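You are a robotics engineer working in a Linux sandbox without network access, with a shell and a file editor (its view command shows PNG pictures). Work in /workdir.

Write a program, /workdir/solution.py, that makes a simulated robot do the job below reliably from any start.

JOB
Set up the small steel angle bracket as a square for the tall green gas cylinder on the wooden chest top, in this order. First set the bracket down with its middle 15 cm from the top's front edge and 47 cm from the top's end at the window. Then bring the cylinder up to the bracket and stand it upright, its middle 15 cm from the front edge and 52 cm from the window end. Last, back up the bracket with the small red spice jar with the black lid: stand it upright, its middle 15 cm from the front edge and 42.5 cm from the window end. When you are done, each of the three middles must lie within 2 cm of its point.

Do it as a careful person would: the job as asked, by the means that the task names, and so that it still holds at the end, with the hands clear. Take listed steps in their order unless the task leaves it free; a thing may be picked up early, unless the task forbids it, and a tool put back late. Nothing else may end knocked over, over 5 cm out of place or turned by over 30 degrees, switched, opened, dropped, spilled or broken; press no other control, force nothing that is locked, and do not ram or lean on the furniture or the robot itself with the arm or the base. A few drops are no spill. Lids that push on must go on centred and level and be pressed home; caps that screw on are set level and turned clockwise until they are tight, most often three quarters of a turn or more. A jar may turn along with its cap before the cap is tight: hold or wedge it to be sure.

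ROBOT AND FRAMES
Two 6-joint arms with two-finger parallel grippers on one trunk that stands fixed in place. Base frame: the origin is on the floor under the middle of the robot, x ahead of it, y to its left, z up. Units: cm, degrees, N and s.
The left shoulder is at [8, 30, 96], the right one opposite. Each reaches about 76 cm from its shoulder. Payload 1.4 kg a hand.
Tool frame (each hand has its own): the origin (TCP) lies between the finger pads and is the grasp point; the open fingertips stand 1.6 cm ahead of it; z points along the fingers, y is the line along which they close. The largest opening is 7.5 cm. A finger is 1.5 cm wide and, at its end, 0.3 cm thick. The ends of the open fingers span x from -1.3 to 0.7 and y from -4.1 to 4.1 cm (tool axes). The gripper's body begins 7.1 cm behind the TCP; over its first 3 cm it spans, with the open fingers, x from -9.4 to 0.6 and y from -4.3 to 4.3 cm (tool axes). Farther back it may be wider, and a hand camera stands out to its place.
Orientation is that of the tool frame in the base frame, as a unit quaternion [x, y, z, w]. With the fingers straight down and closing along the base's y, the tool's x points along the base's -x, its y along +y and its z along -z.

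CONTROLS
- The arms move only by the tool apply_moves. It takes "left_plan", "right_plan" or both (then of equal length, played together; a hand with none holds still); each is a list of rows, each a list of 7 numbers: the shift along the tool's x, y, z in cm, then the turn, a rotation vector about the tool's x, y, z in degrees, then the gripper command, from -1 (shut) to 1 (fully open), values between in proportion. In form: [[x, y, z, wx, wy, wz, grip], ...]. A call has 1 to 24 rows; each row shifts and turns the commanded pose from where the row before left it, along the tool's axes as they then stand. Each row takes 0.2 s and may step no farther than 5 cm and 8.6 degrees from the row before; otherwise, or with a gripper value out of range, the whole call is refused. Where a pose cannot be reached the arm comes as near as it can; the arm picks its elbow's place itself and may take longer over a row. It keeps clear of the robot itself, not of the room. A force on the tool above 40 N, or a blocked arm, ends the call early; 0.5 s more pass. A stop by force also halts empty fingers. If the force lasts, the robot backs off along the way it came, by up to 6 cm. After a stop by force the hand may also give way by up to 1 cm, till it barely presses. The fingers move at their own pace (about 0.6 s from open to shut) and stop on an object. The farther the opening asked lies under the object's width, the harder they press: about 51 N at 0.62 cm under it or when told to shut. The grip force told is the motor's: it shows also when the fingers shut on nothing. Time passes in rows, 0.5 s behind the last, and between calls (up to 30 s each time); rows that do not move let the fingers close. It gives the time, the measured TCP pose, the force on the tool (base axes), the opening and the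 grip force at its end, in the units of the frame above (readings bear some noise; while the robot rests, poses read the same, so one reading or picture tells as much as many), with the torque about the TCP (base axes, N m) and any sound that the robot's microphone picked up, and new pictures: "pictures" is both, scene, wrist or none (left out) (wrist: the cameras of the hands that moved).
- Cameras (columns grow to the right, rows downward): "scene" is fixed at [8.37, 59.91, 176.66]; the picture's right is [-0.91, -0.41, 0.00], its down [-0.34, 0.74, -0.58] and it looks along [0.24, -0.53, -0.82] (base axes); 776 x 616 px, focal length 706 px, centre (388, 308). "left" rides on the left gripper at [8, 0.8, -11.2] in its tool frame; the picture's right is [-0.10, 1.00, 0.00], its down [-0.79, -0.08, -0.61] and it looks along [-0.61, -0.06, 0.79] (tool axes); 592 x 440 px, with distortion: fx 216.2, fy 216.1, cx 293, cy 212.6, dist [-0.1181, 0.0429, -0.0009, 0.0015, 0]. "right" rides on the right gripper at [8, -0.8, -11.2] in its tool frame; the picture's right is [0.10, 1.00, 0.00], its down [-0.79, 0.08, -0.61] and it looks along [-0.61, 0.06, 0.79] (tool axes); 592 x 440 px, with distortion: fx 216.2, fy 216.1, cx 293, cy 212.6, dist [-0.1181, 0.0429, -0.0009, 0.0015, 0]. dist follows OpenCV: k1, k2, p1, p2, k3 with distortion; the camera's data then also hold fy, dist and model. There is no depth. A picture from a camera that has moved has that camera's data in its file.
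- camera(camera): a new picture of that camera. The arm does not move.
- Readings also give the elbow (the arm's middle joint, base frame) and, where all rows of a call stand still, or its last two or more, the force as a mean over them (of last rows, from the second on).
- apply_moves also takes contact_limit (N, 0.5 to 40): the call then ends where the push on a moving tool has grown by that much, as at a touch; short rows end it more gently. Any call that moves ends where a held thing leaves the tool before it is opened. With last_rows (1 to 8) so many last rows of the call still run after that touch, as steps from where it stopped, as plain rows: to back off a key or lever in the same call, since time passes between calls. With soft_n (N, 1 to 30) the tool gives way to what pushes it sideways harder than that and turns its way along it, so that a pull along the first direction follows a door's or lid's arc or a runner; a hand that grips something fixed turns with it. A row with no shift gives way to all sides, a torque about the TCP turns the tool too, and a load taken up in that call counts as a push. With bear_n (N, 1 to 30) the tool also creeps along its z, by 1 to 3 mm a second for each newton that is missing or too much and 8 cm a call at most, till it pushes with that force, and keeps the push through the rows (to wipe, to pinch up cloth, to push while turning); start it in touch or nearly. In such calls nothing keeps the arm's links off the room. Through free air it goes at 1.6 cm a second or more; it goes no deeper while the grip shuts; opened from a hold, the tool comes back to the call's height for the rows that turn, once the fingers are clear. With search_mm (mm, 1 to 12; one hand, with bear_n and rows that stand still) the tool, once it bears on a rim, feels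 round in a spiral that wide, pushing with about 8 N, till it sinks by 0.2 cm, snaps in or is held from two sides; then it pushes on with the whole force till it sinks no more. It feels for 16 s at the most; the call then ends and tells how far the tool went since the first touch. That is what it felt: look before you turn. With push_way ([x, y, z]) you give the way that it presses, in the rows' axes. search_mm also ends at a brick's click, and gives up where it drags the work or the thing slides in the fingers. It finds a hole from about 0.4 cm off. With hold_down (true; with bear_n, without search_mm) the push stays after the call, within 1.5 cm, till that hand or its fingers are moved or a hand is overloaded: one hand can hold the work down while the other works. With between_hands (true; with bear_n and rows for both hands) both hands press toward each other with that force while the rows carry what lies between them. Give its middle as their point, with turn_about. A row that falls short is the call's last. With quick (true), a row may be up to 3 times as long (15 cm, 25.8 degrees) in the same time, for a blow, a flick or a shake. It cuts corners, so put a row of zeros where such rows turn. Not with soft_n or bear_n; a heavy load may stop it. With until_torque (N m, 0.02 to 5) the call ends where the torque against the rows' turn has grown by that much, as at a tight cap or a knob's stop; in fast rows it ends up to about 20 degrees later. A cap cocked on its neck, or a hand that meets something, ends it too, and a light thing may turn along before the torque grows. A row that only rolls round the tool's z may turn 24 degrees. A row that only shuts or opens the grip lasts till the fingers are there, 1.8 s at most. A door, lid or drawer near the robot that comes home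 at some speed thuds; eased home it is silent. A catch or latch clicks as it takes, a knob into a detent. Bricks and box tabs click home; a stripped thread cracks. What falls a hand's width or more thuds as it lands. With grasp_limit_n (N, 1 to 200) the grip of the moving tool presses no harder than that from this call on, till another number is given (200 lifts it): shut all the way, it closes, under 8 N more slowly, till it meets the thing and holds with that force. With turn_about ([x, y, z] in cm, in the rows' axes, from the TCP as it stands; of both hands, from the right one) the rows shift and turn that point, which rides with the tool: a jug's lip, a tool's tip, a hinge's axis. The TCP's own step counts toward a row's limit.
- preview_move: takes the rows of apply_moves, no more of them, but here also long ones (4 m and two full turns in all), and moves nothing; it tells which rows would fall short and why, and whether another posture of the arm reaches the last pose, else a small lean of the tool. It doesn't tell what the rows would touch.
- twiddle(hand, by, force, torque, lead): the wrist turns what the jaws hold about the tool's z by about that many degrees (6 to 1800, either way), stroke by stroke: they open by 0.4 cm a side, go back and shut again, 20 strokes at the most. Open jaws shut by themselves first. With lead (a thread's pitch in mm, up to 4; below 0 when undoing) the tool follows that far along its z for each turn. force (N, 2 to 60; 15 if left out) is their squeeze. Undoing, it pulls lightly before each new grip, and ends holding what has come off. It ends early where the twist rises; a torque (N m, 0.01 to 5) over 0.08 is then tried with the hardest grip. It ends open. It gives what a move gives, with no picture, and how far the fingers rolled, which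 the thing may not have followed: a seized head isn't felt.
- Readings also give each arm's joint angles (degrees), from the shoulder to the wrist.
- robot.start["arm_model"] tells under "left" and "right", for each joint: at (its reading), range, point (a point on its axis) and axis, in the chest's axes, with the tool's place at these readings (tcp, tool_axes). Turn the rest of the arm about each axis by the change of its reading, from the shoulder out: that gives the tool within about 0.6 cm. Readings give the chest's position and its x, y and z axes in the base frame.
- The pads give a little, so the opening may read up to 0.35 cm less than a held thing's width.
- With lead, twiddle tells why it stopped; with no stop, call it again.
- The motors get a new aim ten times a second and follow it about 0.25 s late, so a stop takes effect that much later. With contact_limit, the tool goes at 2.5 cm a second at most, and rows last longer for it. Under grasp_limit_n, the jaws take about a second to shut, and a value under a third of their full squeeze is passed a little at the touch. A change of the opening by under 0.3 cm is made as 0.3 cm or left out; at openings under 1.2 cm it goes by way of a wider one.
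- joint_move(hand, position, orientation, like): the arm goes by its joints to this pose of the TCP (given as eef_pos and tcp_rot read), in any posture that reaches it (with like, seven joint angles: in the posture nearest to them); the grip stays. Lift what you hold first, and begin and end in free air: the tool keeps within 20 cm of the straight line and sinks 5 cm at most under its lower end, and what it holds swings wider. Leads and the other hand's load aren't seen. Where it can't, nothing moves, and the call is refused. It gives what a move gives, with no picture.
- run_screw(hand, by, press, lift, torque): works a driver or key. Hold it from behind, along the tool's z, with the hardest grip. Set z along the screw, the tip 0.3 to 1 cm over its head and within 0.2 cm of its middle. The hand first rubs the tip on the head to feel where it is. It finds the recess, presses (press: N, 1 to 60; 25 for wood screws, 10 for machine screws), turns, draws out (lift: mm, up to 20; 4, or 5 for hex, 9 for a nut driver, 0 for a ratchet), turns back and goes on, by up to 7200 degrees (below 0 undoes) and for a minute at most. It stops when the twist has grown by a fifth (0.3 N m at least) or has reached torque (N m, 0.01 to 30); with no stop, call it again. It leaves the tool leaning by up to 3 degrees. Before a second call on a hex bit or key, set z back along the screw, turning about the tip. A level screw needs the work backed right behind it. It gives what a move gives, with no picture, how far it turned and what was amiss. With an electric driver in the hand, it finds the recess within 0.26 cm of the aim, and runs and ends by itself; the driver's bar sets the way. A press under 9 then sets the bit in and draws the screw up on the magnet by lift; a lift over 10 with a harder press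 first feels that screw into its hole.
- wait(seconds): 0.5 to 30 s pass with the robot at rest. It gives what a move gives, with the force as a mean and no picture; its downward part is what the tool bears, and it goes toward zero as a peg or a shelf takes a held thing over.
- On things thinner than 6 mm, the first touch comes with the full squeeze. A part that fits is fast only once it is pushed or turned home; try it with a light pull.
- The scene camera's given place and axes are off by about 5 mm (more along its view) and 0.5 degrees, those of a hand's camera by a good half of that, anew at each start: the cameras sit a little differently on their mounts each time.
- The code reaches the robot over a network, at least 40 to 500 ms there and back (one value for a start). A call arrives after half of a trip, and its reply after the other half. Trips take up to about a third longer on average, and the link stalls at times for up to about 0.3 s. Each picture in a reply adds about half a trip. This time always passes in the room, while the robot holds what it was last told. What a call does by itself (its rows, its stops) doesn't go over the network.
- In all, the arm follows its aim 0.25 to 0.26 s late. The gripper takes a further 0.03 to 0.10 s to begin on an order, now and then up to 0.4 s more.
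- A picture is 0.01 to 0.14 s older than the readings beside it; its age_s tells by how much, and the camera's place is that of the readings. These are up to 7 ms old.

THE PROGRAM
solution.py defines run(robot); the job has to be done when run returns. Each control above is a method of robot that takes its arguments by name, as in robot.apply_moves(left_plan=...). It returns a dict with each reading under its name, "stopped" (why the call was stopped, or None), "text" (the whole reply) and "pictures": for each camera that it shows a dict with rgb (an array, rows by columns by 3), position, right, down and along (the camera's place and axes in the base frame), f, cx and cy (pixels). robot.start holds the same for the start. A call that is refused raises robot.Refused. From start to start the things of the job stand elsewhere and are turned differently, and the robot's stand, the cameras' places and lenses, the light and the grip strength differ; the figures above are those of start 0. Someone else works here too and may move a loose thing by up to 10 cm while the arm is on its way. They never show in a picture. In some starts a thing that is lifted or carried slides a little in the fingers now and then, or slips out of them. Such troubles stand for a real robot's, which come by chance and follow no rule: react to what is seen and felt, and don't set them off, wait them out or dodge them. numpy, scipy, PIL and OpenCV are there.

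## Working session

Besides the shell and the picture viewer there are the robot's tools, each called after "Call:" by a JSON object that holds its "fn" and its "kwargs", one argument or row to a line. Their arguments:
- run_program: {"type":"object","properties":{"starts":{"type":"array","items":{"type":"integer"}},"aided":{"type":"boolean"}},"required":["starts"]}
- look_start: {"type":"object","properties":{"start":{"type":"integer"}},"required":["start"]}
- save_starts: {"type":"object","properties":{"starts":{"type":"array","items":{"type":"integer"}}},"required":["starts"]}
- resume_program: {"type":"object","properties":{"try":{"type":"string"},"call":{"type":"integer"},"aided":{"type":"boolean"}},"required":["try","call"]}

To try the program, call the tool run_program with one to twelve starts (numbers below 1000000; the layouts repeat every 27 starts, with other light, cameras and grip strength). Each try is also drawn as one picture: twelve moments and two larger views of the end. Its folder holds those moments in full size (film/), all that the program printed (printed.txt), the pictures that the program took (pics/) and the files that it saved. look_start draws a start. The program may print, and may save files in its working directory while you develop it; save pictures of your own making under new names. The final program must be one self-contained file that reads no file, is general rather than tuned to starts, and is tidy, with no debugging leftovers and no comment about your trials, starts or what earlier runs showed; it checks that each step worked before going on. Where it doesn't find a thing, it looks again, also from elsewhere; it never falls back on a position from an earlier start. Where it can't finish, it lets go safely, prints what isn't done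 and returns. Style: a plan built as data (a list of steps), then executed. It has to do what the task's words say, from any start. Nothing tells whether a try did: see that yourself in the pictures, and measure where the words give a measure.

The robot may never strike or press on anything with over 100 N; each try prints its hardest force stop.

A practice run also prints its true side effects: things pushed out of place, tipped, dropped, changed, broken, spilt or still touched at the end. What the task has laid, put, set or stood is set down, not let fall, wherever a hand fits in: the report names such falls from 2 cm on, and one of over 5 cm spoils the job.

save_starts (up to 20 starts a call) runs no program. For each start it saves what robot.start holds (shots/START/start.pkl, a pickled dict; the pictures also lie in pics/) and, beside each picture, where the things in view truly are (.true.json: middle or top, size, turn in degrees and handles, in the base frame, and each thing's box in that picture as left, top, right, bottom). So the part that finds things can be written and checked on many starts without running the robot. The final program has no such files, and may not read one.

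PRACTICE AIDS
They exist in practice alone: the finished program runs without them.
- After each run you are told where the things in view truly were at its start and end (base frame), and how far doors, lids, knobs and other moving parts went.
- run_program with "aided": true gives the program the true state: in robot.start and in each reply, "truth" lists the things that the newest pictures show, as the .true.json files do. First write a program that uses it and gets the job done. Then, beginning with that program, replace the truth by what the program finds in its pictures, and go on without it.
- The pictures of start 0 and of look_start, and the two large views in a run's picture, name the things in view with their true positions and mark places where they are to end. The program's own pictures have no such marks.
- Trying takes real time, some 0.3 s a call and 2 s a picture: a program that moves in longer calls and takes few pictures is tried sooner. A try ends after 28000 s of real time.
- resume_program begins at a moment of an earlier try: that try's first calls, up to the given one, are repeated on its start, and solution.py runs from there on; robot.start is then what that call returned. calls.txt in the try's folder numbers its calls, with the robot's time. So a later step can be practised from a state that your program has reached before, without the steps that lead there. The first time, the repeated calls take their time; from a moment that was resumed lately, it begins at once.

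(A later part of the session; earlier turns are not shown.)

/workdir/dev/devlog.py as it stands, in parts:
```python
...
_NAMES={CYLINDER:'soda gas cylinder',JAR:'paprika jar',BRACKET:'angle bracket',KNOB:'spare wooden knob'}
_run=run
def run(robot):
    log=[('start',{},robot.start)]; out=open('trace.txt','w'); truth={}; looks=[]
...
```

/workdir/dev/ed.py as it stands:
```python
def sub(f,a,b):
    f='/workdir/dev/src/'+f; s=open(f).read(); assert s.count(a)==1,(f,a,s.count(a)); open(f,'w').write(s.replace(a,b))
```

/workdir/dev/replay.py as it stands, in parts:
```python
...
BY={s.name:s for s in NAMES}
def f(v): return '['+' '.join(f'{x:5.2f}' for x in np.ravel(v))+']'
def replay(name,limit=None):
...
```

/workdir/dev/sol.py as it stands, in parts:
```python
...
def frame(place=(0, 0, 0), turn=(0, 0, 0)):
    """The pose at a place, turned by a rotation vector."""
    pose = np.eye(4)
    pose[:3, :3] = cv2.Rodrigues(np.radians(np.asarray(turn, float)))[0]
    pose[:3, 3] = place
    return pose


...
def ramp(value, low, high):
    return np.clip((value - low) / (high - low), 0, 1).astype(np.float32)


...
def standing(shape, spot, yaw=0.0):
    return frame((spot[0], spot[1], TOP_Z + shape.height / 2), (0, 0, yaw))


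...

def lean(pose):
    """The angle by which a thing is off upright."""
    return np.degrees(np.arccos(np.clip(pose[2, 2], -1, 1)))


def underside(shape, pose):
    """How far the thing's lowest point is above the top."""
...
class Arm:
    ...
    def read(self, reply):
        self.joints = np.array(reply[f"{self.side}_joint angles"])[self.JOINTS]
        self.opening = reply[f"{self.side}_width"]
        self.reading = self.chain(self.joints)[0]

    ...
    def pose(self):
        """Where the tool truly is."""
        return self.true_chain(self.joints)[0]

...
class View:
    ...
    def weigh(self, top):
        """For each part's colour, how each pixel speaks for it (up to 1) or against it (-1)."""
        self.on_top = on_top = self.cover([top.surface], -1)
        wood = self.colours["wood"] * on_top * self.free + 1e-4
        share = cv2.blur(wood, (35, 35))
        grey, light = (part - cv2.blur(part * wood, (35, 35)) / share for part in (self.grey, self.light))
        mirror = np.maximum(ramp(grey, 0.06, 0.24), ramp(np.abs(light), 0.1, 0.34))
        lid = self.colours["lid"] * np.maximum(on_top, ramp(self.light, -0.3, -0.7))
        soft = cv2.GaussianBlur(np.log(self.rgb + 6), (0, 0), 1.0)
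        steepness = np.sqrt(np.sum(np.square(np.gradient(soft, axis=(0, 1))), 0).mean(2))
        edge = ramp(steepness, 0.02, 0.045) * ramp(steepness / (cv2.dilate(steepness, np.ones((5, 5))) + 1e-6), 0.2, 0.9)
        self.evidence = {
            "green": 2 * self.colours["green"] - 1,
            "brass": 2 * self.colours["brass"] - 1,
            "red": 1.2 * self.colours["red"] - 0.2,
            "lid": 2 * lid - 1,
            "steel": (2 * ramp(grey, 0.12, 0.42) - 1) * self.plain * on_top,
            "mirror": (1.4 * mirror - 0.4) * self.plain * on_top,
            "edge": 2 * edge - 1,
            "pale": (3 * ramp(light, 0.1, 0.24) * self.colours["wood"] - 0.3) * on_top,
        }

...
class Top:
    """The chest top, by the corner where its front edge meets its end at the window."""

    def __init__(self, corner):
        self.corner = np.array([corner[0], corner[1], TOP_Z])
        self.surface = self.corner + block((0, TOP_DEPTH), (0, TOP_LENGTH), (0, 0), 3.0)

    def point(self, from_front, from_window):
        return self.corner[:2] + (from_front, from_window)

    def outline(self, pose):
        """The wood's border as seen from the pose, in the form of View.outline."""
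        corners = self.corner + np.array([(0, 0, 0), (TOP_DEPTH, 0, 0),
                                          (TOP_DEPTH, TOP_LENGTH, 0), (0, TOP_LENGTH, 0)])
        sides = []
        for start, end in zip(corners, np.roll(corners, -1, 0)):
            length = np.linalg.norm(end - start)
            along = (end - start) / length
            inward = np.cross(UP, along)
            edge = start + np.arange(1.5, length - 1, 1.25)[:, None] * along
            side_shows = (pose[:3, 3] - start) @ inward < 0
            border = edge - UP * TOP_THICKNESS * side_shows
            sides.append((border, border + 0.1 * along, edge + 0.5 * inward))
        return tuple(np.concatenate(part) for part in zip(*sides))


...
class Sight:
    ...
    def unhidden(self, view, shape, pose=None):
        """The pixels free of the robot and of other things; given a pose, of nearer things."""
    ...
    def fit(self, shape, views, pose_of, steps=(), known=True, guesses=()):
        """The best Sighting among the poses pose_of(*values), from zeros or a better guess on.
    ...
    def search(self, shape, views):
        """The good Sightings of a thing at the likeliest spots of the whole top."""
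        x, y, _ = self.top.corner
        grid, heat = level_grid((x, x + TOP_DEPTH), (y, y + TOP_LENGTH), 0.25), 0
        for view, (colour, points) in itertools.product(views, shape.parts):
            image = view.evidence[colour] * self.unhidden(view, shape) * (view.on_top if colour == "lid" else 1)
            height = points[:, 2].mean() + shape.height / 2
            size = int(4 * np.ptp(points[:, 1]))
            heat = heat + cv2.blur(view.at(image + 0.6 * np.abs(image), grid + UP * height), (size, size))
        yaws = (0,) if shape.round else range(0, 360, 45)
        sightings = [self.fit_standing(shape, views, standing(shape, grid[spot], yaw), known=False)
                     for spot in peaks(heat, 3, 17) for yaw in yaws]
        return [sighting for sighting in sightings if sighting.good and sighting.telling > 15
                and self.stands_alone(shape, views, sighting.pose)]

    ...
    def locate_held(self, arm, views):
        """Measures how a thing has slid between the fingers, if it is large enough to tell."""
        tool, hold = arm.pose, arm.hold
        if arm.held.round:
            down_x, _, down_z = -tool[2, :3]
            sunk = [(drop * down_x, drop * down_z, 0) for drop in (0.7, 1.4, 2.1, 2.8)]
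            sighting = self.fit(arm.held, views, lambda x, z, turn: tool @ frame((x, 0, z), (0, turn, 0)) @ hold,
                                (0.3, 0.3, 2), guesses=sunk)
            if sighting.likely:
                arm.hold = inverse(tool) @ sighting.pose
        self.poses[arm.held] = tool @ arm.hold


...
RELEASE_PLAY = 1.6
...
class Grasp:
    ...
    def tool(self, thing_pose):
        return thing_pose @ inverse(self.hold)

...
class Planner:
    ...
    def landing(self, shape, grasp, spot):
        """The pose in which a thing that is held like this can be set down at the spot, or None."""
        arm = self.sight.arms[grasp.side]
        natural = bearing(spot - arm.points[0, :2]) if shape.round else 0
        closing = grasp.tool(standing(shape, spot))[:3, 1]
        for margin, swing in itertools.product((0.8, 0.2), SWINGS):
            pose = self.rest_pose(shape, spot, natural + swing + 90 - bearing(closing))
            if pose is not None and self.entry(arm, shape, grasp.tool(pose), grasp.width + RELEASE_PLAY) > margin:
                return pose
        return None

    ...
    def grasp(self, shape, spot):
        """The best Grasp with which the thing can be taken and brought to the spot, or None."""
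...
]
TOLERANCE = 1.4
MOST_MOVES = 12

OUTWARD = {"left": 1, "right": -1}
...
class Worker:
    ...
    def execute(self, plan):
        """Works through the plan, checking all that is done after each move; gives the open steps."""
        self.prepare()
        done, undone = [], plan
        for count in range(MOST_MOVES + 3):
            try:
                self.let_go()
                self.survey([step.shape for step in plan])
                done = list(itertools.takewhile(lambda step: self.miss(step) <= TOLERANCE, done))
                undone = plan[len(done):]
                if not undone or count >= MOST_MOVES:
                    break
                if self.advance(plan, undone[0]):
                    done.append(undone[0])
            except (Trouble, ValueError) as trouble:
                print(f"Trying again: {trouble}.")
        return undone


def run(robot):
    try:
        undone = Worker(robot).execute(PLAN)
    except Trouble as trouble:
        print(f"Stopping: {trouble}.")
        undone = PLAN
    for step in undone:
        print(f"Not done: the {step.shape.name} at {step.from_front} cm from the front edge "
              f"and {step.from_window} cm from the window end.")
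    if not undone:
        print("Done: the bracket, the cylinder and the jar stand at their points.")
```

```bash
cd /workdir/dev; python - <<'E'
from ed import sub
sub('1_shapes.py','''def lean(pose):
    """The angle by which a thing is off upright."""
    return np.degrees(np.arccos(np.clip(pose[2, 2], -1, 1)))


''','')
sub('3_view.py','''        edge = ramp(steepness, 0.02, 0.045) * ramp(steepness / (cv2.dilate(steepness, np.ones((5, 5))) + 1e-6), 0.2, 0.9)
''','''        steepest_near = cv2.dilate(steepness, np.ones((5, 5))) + 1e-6
        edge = ramp(steepness, 0.02, 0.045) * ramp(steepness / steepest_near, 0.2, 0.9)
''')
sub('3_view.py','''    """The chest top, by the corner where its front edge meets its end at the window."""
''','''    """The chest top, by the corner where its front edge meets its end at the window (at the right)."""
''')
sub('4_sight.py','''            image = view.evidence[colour] * self.unhidden(view, shape) * (view.on_top if colour == "lid" else 1)
''','''            free = self.unhidden(view, shape) * (view.on_top if colour == "lid" else 1)
            image = view.evidence[colour] * free
''')
sub('4_sight.py','''        tool, hold = arm.pose, arm.hold
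        if arm.held.round:
''','''        tool, hold = arm.pose, arm.hold

        def slid(x, z, turn):
            return tool @ frame((x, 0, z), (0, turn, 0)) @ hold

        if arm.held.round:
''')
sub('4_sight.py','''            sighting = self.fit(arm.held, views, lambda x, z, turn: tool @ frame((x, 0, z), (0, turn, 0)) @ hold,
                                (0.3, 0.3, 2), guesses=sunk)
''','''            sighting = self.fit(arm.held, views, slid, (0.3, 0.3, 2), guesses=sunk)
''')
sub('5_plan.py','''        closing = grasp.tool(standing(shape, spot))[:3, 1]
''','''        closing, opening = grasp.tool(standing(shape, spot))[:3, 1], grasp.width + RELEASE_PLAY
''')
sub('5_plan.py','''grasp.tool(pose), grasp.width + RELEASE_PLAY) > margin:''','''grasp.tool(pose), opening) > margin:''')
sub('6_work.py','''TOLERANCE = 1.4
MOST_MOVES = 12
''','''TOLERANCE = 1.4   # of the 2 cm allowed, the rest is left for the error of measuring
MOST_MOVES = 16
''')
sub('6_work.py','''    except Trouble as trouble:
        print(f"Stopping''','''    except (Trouble, ValueError) as trouble:
        print(f"Stopping''')
s=open('devlog.py').read()
open('devlog.py','w').write(s.replace("_run=run\n","def lean(pose): return np.degrees(np.arccos(np.clip(pose[2, 2], -1, 1)))\n_run=run\n"))
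s=open('replay.py').read()
open('replay.py','w').write(s.replace("def f(v)","def lean(pose): return np.degrees(np.arccos(np.clip(pose[2, 2], -1, 1)))\ndef f(v)"))
E
python build.py devlog.py; export OMP_NUM_THREADS=1 OPENBLAS_NUM_THREADS=1; python replay.py 017_start125 017_start124 | grep -v '?' | cut -c1-150; python t8.py 0 10; awk 'length>110' sol.py
```

```text
1271 lines
017_start125 gas cylinder:0.32/0.158 spice jar:0.42/0.247 angle bracket:0.56/0.271
# 25 cyli [ 0.01 -0.17  0.00] jar [-0.00 -0.30  0.05] brac [ 0.30 -0.47  0.00] y   3
# 84 cyli [-0.02 -0.06  0.00] jar [-0.19 -0.26  0.05] brac [ 0.04  0.11  0.00] y -22
# 86 cyli [-0.02 -0.06  0.00] jar [-0.27 -0.27  0.05] brac [ 0.04  0.11  0.00] y -22
# 88 cyli [-0.03 -0.06  0.00] jar [-0.27 -0.32  0.05] brac [ 0.05  0.12  0.00] y -22
017_start124 gas cylinder:0.19/0.105 spice jar:0.31/0.193 angle bracket:0.47/0.315
1 True ['angle bracket -> [13.6 35.9] yaw 108'] ['moved', 'jar:r4.4 e0.9', 'bra:r0.2 e0.7', 'cyl:l5.7 e11.5', 'jar:r4.4 e14.6'] 2.9 {'gas c': [15.0, 52.3], 'spice': [15.0, 42.4], 'angle': [15.0, 47.0], 'woode': [10.0, 77.4]}
10 of 10
```

Call:
{"fn": "run_program", "kwargs": {
  "starts": [2001,2002,2003,2004,2005,2006,2007,2008,2009,2010,2011,2012],
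  "aided": true
}}

```text
start 2001: the program ran to its end; ended at 127 s after 69 calls; force stops 0; side effects: none; picture: runs/021_start2001/film.png
truly, at the start (base frame, cm): angle bracket middle [45.5, -14.6, 90.0], turned -167.0 degrees; canning chest top top [55.0, 0.0, 88.5], turned -90.0 degrees; soda gas cylinder middle [52.0, 12.9, 98.2], turned 9.0 degrees; paprika jar middle [49.3, -22.6, 92.2], turned 179.0 degrees; spare wooden knob middle [48.0, 29.6, 89.8], turned 90.0 degrees; left canning chest top drawer middle [48.3, 25.0, 69.3], slid to 0.0 (shut 0.0, open 17.5); right canning chest top drawer middle [48.3, -25.0, 69.3], slid to 0.0 (shut 0.0, open 17.5)
truly, at the end (base frame, cm): angle bracket middle [52.9, -3.8, 90.0], turned -179.0 degrees; canning chest top top [55.0, 0.0, 88.5], turned -90.0 degrees; soda gas cylinder middle [53.0, 0.9, 98.2], turned -3.0 degrees; paprika jar middle [53.2, -8.2, 92.2], turned -166.0 degrees; spare wooden knob middle [48.0, 29.6, 89.8], turned 90.0 degrees; left canning chest top drawer middle [48.3, 25.0, 69.3], slid to 0.0 (shut 0.0, open 17.5); right canning chest top drawer middle [48.3, -25.0, 69.3], slid to 0.0 (shut 0.0, open 17.5)
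truly, parts that move: left canning chest top drawer slides from 0 (shut) to 175 (open) mm: 0 at the start, 0 to 0 on the way, 0 at the end; right canning chest top drawer slides from 0 (shut) to 175 (open) mm: 0 at the start, 0 to 0 on the way, 0 at the end
Done: the bracket, the cylinder and the jar stand at their points.

start 2002: the program ran to its end; ended at 129 s after 73 calls; force stops 0; side effects: none; picture: runs/021_start2002/film.png
truly, at the start (base frame, cm): angle bracket middle [44.4, -10.9, 90.0], turned 99.0 degrees; canning chest top top [55.0, 0.0, 88.5], turned -90.0 degrees; soda gas cylinder middle [49.4, 20.9, 98.2], turned 180.0 degrees; paprika jar middle [49.4, -15.7, 92.2], turned -172.0 degrees; spare wooden knob middle [45.7, 28.0, 89.8], turned 90.0 degrees; right canning chest top drawer middle [48.3, -25.0, 69.3], slid to 0.0 (shut 0.0, open 17.5); left canning chest top drawer middle [48.3, 25.0, 69.3], slid to 0.0 (shut 0.0, open 17.5)
truly, at the end (base frame, cm): angle bracket middle [53.2, -3.9, 90.0], turned 90.0 degrees; canning chest top top [55.0, 0.0, 88.5], turned -90.0 degrees; soda gas cylinder middle [53.0, 1.1, 98.2], turned 159.0 degrees; paprika jar middle [53.3, -8.3, 92.2], turned -165.0 degrees; spare wooden knob middle [45.7, 28.0, 89.8], turned 90.0 degrees; left canning chest top drawer middle [48.3, 25.0, 69.3], slid to 0.0 (shut 0.0, open 17.5); right canning chest top drawer middle [48.3, -25.0, 69.3], slid to 0.0 (shut 0.0, open 17.5)
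truly, parts that move: right canning chest top drawer slides from 0 (shut) to 175 (open) mm: 0 at the start, 0 to 0 on the way, 0 at the end; left canning chest top drawer slides from 0 (shut) to 175 (open) mm: 0 at the start, 0 to 0 on the way, 0 at the end
Done: the bracket, the cylinder and the jar stand at their points.

start 2003: the program ran to its end; ended at 129 s after 69 calls; force stops 0; side effects: none; picture: runs/021_start2003/film.png
truly, at the start (base frame, cm): angle bracket middle [51.1, -15.6, 90.0], turned 32.0 degrees; canning chest top top [60.0, -5.0, 88.5], turned -90.0 degrees; soda gas cylinder middle [55.6, 10.4, 98.2], turned 88.0 degrees; paprika jar middle [55.1, -23.3, 92.2], turned -171.0 degrees; spare wooden knob middle [55.0, 23.0, 89.8], turned 90.0 degrees; right canning chest top drawer middle [53.3, -30.0, 69.3], slid to 0.0 (shut 0.0, open 17.5); left canning chest top drawer middle [53.3, 20.0, 69.3], slid to 0.0 (shut 0.0, open 17.5)
truly, at the end (base frame, cm): angle bracket middle [58.1, -8.8, 90.0], turned -3.0 degrees; soda gas cylinder middle [58.1, -4.4, 98.2], turned 76.0 degrees; paprika jar middle [58.2, -13.0, 92.2], turned -145.0 degrees; spare wooden knob middle [55.0, 23.0, 89.8], turned 90.0 degrees; right canning chest top drawer middle [53.3, -30.0, 69.3], slid to 0.0 (shut 0.0, open 17.5); left canning chest top drawer middle [53.3, 20.0, 69.3], slid to 0.0 (shut 0.0, open 17.5)
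truly, parts that move: right canning chest top drawer slides from 0 (shut) to 175 (open) mm: 0 at the start, 0 to 0 on the way, 0 at the end; left canning chest top drawer slides from 0 (shut) to 175 (open) mm: 0 at the start, 0 to 0 on the way, 0 at the end
Done: the bracket, the cylinder and the jar stand at their points.

start 2004: the program ran to its end; ended at 524 s after 270 calls; force stops 0; side effects: spice tipped; picture: runs/021_start2004/film.png
truly, at the start (base frame, cm): angle bracket middle [43.6, -16.5, 90.0], turned 74.0 degrees; canning chest top top [50.0, -5.0, 88.5], turned -90.0 degrees; soda gas cylinder middle [49.4, 8.3, 98.2], turned -96.0 degrees; paprika jar middle [45.2, -23.9, 92.2], turned -1.0 degrees; spare wooden knob middle [41.1, 23.0, 89.8], turned 90.0 degrees; left canning chest top drawer middle [43.3, 20.0, 69.3], slid to 0.0 (shut 0.0, open 17.5); right canning chest top drawer middle [43.3, -30.0, 69.3], slid to 0.0 (shut 0.0, open 17.5)
truly, at the end (base frame, cm): angle bracket middle [47.7, -9.0, 90.0], turned 90.0 degrees; canning chest top top [50.0, -5.0, 88.5], turned -90.0 degrees; soda gas cylinder middle [48.2, -4.0, 98.2], turned -108.0 degrees; paprika jar middle [45.2, -30.1, 90.7], turned -43.0 degrees; spare wooden knob middle [41.1, 23.0, 89.8], turned 90.0 degrees; right canning chest top drawer middle [43.3, -30.0, 69.3], slid to 0.0 (shut 0.0, open 17.5); left canning chest top drawer middle [43.3, 20.0, 69.3], slid to 0.0 (shut 0.0, open 17.5)
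truly, parts that move: left canning chest top drawer slides from 0 (shut) to 175 (open) mm: 0 at the start, 0 to 0 on the way, 0 at the end; right canning chest top drawer slides from 0 (shut) to 175 (open) mm: 0 at the start, 0 to 0 on the way, 0 at the end
Trying again: the spice jar is not where it was.
Trying again: the fingers missed the spice jar.
Trying again: not in sight: spice jar.
Trying again: not in sight: spice jar.
Trying again: not in sight: spice jar.
Trying again: not in sight: spice jar.
Trying again: not in sight: spice jar.
Trying again: not in sight: spice jar.
Trying again: not in sight: spice jar.
Trying again: not in sight: spice jar.
Trying again: not in sight: spice jar.
Trying again: not in sight: spice jar.
Trying again: not in sight: spice jar.
Trying again: not in sight: spice jar.
Trying again: not in sight: spice jar.
Trying again: not in sight: spice jar.
Trying again: not in sight: spice jar.
Not done: the spice jar at 15 cm from the front edge and 42.5 cm from the window end.

start 2005: the program ran to its end; ended at 139 s after 75 calls; force stops 0; side effects: none; picture: runs/021_start2005/film.png
truly, at the start (base frame, cm): angle bracket middle [39.8, -17.1, 90.0], turned -140.0 degrees; canning chest top top [50.0, -5.0, 88.5], turned -90.0 degrees; soda gas cylinder middle [43.6, 18.0, 98.2], turned 95.0 degrees; paprika jar middle [45.2, -26.3, 92.2], turned 81.0 degrees; spare wooden knob middle [43.0, 25.0, 89.8], turned 90.0 degrees; right canning chest top drawer middle [43.3, -30.0, 69.3], slid to 0.0 (shut 0.0, open 17.5); left canning chest top drawer middle [43.3, 20.0, 69.3], slid to 0.0 (shut 0.0, open 17.5)
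truly, at the end (base frame, cm): angle bracket middle [47.3, -8.5, 90.0], turned -179.0 degrees; canning chest top top [50.0, -5.0, 88.5], turned -90.0 degrees; soda gas cylinder middle [48.2, -4.0, 98.2], turned 76.0 degrees; paprika jar middle [48.2, -13.3, 92.2], turned 98.0 degrees; spare wooden knob middle [43.0, 25.0, 89.8], turned 90.0 degrees; right canning chest top drawer middle [43.3, -30.0, 69.3], slid to 0.0 (shut 0.0, open 17.5); left canning chest top drawer middle [43.3, 20.0, 69.3], slid to 0.0 (shut 0.0, open 17.5)
truly, parts that move: right canning chest top drawer slides from 0 (shut) to 175 (open) mm: 0 at the start, 0 to 0 on the way, 0 at the end; left canning chest top drawer slides from 0 (shut) to 175 (open) mm: 0 at the start, 0 to 0 on the way, 0 at the end
Done: the bracket, the cylinder and the jar stand at their points.

start 2006: the program ran to its end; ended at 141 s after 74 calls; force stops 0; side effects: none; picture: runs/021_start2006/film.png
truly, at the start (base frame, cm): angle bracket middle [48.5, -14.1, 90.0], turned -15.0 degrees; canning chest top top [55.0, 0.0, 88.5], turned -90.0 degrees; soda gas cylinder middle [54.6, 13.8, 98.2], turned -6.0 degrees; paprika jar middle [50.7, -19.9, 92.2], turned -98.0 degrees; spare wooden knob middle [46.0, 28.0, 89.8], turned 90.0 degrees; right canning chest top drawer middle [48.3, -25.0, 69.3], slid to 0.0 (shut 0.0, open 17.5); left canning chest top drawer middle [48.3, 25.0, 69.3], slid to 0.0 (shut 0.0, open 17.5)
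truly, at the end (base frame, cm): angle bracket middle [53.1, -4.0, 90.0], turned -4.0 degrees; canning chest top top [55.0, 0.0, 88.5], turned -90.0 degrees; soda gas cylinder middle [53.1, 0.8, 98.2], turned -20.0 degrees; paprika jar middle [53.0, -8.4, 92.2], turned -77.0 degrees; spare wooden knob middle [46.0, 28.0, 89.8], turned 90.0 degrees; right canning chest top drawer middle [48.3, -25.0, 69.3], slid to 0.0 (shut 0.0, open 17.5); left canning chest top drawer middle [48.3, 25.0, 69.3], slid to 0.0 (shut 0.0, open 17.5)
truly, parts that move: right canning chest top drawer slides from 0 (shut) to 175 (open) mm: 0 at the start, 0 to 0 on the way, 0 at the end; left canning chest top drawer slides from 0 (shut) to 175 (open) mm: 0 at the start, 0 to 0 on the way, 0 at the end
Trying again: the spice jar is not where it was.
Done: the bracket, the cylinder and the jar stand at their points.

start 2007: the program ran to its end; ended at 136 s after 71 calls; force stops 0; side effects: none; picture: runs/021_start2007/film.png
truly, at the start (base frame, cm): angle bracket middle [41.4, -6.3, 90.0], turned -87.0 degrees; canning chest top top [50.0, 5.0, 88.5], turned -90.0 degrees; soda gas cylinder middle [45.9, 21.7, 98.2], turned 85.0 degrees; paprika jar middle [43.3, -12.5, 92.2], turned 102.0 degrees; spare wooden knob middle [44.8, 33.0, 89.8], turned 90.0 degrees; left canning chest top drawer middle [43.3, 30.0, 69.3], slid to 0.0 (shut 0.0, open 17.5); right canning chest top drawer middle [43.3, -20.0, 69.3], slid to 0.0 (shut 0.0, open 17.5)
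truly, at the end (base frame, cm): angle bracket middle [47.7, 1.0, 90.0], turned -90.0 degrees; canning chest top top [50.0, 5.0, 88.5], turned -90.0 degrees; soda gas cylinder middle [48.2, 6.0, 98.2], turned 67.0 degrees; paprika jar middle [48.3, -3.1, 92.2], turned 125.0 degrees; spare wooden knob middle [44.8, 33.0, 89.8], turned 90.0 degrees; left canning chest top drawer middle [43.3, 30.0, 69.3], slid to 0.0 (shut 0.0, open 17.5); right canning chest top drawer middle [43.3, -20.0, 69.3], slid to 0.0 (shut 0.0, open 17.5)
truly, parts that move: left canning chest top drawer slides from 0 (shut) to 175 (open) mm: 0 at the start, 0 to 0 on the way, 0 at the end; right canning chest top drawer slides from 0 (shut) to 175 (open) mm: 0 at the start, 0 to 0 on the way, 0 at the end
Done: the bracket, the cylinder and the jar stand at their points.

start 2008: the program ran to its end; ended at 136 s after 75 calls; force stops 0; side effects: none; picture: runs/021_start2008/film.png
truly, at the start (base frame, cm): angle bracket middle [43.1, -19.4, 90.0], turned -97.0 degrees; canning chest top top [50.0, -5.0, 88.5], turned -90.0 degrees; soda gas cylinder middle [46.4, 13.1, 98.2], turned 100.0 degrees; paprika jar middle [44.9, -26.5, 92.2], turned -87.0 degrees; spare wooden knob middle [43.0, 21.4, 89.8], turned 90.0 degrees; left canning chest top drawer middle [43.3, 20.0, 69.3], slid to 0.0 (shut 0.0, open 17.5); right canning chest top drawer middle [43.3, -30.0, 69.3], slid to 0.0 (shut 0.0, open 17.5)
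truly, at the end (base frame, cm): angle bracket middle [48.0, -8.7, 90.0], turned -90.0 degrees; canning chest top top [50.0, -5.0, 88.5], turned -90.0 degrees; soda gas cylinder middle [48.2, -3.8, 98.2], turned 82.0 degrees; paprika jar middle [48.2, -13.3, 92.2], turned -71.0 degrees; spare wooden knob middle [43.0, 21.4, 89.8], turned 90.0 degrees; right canning chest top drawer middle [43.3, -30.0, 69.3], slid to 0.0 (shut 0.0, open 17.5); left canning chest top drawer middle [43.3, 20.0, 69.3], slid to 0.0 (shut 0.0, open 17.5)
truly, parts that move: left canning chest top drawer slides from 0 (shut) to 175 (open) mm: 0 at the start, 0 to 0 on the way, 0 at the end; right canning chest top drawer slides from 0 (shut) to 175 (open) mm: 0 at the start, 0 to 0 on the way, 0 at the end
Done: the bracket, the cylinder and the jar stand at their points.

start 2009: the program ran to its end; ended at 131 s after 73 calls; force stops 0; side effects: none; picture: runs/021_start2009/film.png
truly, at the start (base frame, cm): angle bracket middle [39.4, -9.7, 90.0], turned -12.0 degrees; canning chest top top [50.0, 5.0, 88.5], turned -90.0 degrees; soda gas cylinder middle [44.8, 26.6, 98.2], turned 89.0 degrees; paprika jar middle [42.8, -16.0, 92.2], turned 90.0 degrees; spare wooden knob middle [40.8, 33.0, 89.8], turned 90.0 degrees; right canning chest top drawer middle [43.3, -20.0, 69.3], slid to 0.0 (shut 0.0, open 17.5); left canning chest top drawer middle [43.3, 30.0, 69.3], slid to 0.0 (shut 0.0, open 17.5)
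truly, at the end (base frame, cm): angle bracket middle [48.2, 1.2, 90.0], turned 1.0 degrees; canning chest top top [50.0, 5.0, 88.5], turned -90.0 degrees; soda gas cylinder middle [48.2, 6.1, 98.2], turned 63.0 degrees; paprika jar middle [48.3, -3.2, 92.2], turned 102.0 degrees; spare wooden knob middle [40.8, 33.0, 89.8], turned 90.0 degrees; left canning chest top drawer middle [43.3, 30.0, 69.3], slid to 0.0 (shut 0.0, open 17.5); right canning chest top drawer middle [43.3, -20.0, 69.3], slid to 0.0 (shut 0.0, open 17.5)
truly, parts that move: right canning chest top drawer slides from 0 (shut) to 175 (open) mm: 0 at the start, 0 to 0 on the way, 0 at the end; left canning chest top drawer slides from 0 (shut) to 175 (open) mm: 0 at the start, 0 to 0 on the way, 0 at the end
Done: the bracket, the cylinder and the jar stand at their points.

start 2010: the program ran to its end; ended at 139 s after 71 calls; force stops 0; side effects: none; picture: runs/021_start2010/film.png
truly, at the start (base frame, cm): angle bracket middle [49.1, -13.6, 90.0], turned 0.0 degrees; canning chest top top [55.0, 0.0, 88.5], turned -90.0 degrees; soda gas cylinder middle [50.1, 21.5, 98.2], turned 1.0 degrees; paprika jar middle [48.0, -22.9, 92.2], turned 68.0 degrees; spare wooden knob middle [48.0, 28.0, 89.8], turned 90.0 degrees; right canning chest top drawer middle [48.3, -25.0, 69.3], slid to 0.0 (shut 0.0, open 17.5); left canning chest top drawer middle [48.3, 25.0, 69.3], slid to 0.0 (shut 0.0, open 17.5)
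truly, at the end (base frame, cm): angle bracket middle [53.3, -4.0, 90.0], turned 0.0 degrees; canning chest top top [55.0, 0.0, 88.5], turned -90.0 degrees; soda gas cylinder middle [52.9, 0.7, 98.2], turned -20.0 degrees; paprika jar middle [53.3, -8.3, 92.2], turned 83.0 degrees; spare wooden knob middle [48.0, 28.0, 89.8], turned 90.0 degrees; left canning chest top drawer middle [48.3, 25.0, 69.3], slid to 0.0 (shut 0.0, open 17.5); right canning chest top drawer middle [48.3, -25.0, 69.3], slid to 0.0 (shut 0.0, open 17.5)
truly, parts that move: right canning chest top drawer slides from 0 (shut) to 175 (open) mm: 0 at the start, 0 to 0 on the way, 0 at the end; left canning chest top drawer slides from 0 (shut) to 175 (open) mm: 0 at the start, 0 to 0 on the way, 0 at the end
Done: the bracket, the cylinder and the jar stand at their points.

start 2011: the program ran to its end; ended at 161 s after 89 calls; force stops 0; side effects: none; picture: runs/021_start2011/film.png
truly, at the start (base frame, cm): angle bracket middle [48.6, -16.7, 90.0], turned 10.0 degrees; canning chest top top [55.0, -5.0, 88.5], turned -90.0 degrees; soda gas cylinder middle [50.1, 15.2, 98.2], turned 86.0 degrees; paprika jar middle [48.4, -25.4, 92.2], turned -174.0 degrees; spare wooden knob middle [48.0, 24.7, 89.8], turned 90.0 degrees; right canning chest top drawer middle [48.3, -30.0, 69.3], slid to 0.0 (shut 0.0, open 17.5); left canning chest top drawer middle [48.3, 20.0, 69.3], slid to 0.0 (shut 0.0, open 17.5)
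truly, at the end (base frame, cm): angle bracket middle [53.1, -8.7, 90.0], turned -2.0 degrees; canning chest top top [55.0, -5.0, 88.5], turned -90.0 degrees; soda gas cylinder middle [53.2, -4.1, 98.2], turned 68.0 degrees; paprika jar middle [53.2, -13.1, 92.2], turned -160.0 degrees; spare wooden knob middle [48.0, 24.7, 89.8], turned 90.0 degrees; right canning chest top drawer middle [48.3, -30.0, 69.3], slid to 0.0 (shut 0.0, open 17.5); left canning chest top drawer middle [48.3, 20.0, 69.3], slid to 0.0 (shut 0.0, open 17.5); first loggia window handle middle [4.3, -58.8, 131.7], turned to 0.0 degrees (shut 0.0, open 88.0)
truly, parts that move: right canning chest top drawer slides from 0 (shut) to 175 (open) mm: 0 at the start, 0 to 0 on the way, 0 at the end; left canning chest top drawer slides from 0 (shut) to 175 (open) mm: 0 at the start, 0 to 0 on the way, 0 at the end; first loggia window handle turns from 0 (shut) to 88 (open) degrees: 0 at the start, 0 to 0 on the way, 0 at the end
Trying again: the angle bracket is not where it was.
Trying again: the angle bracket is out of sight.
Done: the bracket, the cylinder and the jar stand at their points.

start 2012: the program ran to its end; ended at 164 s after 89 calls; force stops 0; side effects: none; picture: runs/021_start2012/film.png
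truly, at the start (base frame, cm): angle bracket middle [39.8, -7.0, 90.0], turned 90.0 degrees; canning chest top top [50.0, 5.0, 88.5], turned -90.0 degrees; soda gas cylinder middle [44.8, 26.3, 98.2], turned -79.0 degrees; paprika jar middle [43.9, -17.6, 92.2], turned 84.0 degrees; spare wooden knob middle [40.8, 33.0, 89.8], turned 90.0 degrees; right canning chest top drawer middle [43.3, -20.0, 69.3], slid to 0.0 (shut 0.0, open 17.5); left canning chest top drawer middle [43.3, 30.0, 69.3], slid to 0.0 (shut 0.0, open 17.5)
truly, at the end (base frame, cm): angle bracket middle [48.1, 1.0, 90.0], turned 89.0 degrees; canning chest top top [50.0, 5.0, 88.5], turned -90.0 degrees; soda gas cylinder middle [47.9, 6.0, 98.2], turned -103.0 degrees; paprika jar middle [48.3, -3.5, 92.2], turned 98.0 degrees; spare wooden knob middle [40.8, 33.0, 89.8], turned 90.0 degrees; left canning chest top drawer middle [43.3, 30.0, 69.3], slid to 0.0 (shut 0.0, open 17.5); right canning chest top drawer middle [43.3, -20.0, 69.3], slid to 0.0 (shut 0.0, open 17.5)
truly, parts that move: right canning chest top drawer slides from 0 (shut) to 175 (open) mm: 0 at the start, 0 to 0 on the way, 0 at the end; left canning chest top drawer slides from 0 (shut) to 175 (open) mm: 0 at the start, 0 to 0 on the way, 0 at the end
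Trying again: the left hand was stopped: stopped in row 10 (left hand): the held thing left the tool; the commanded pose is now the measured one.
Done: the bracket, the cylinder and the jar stand at their points.
```

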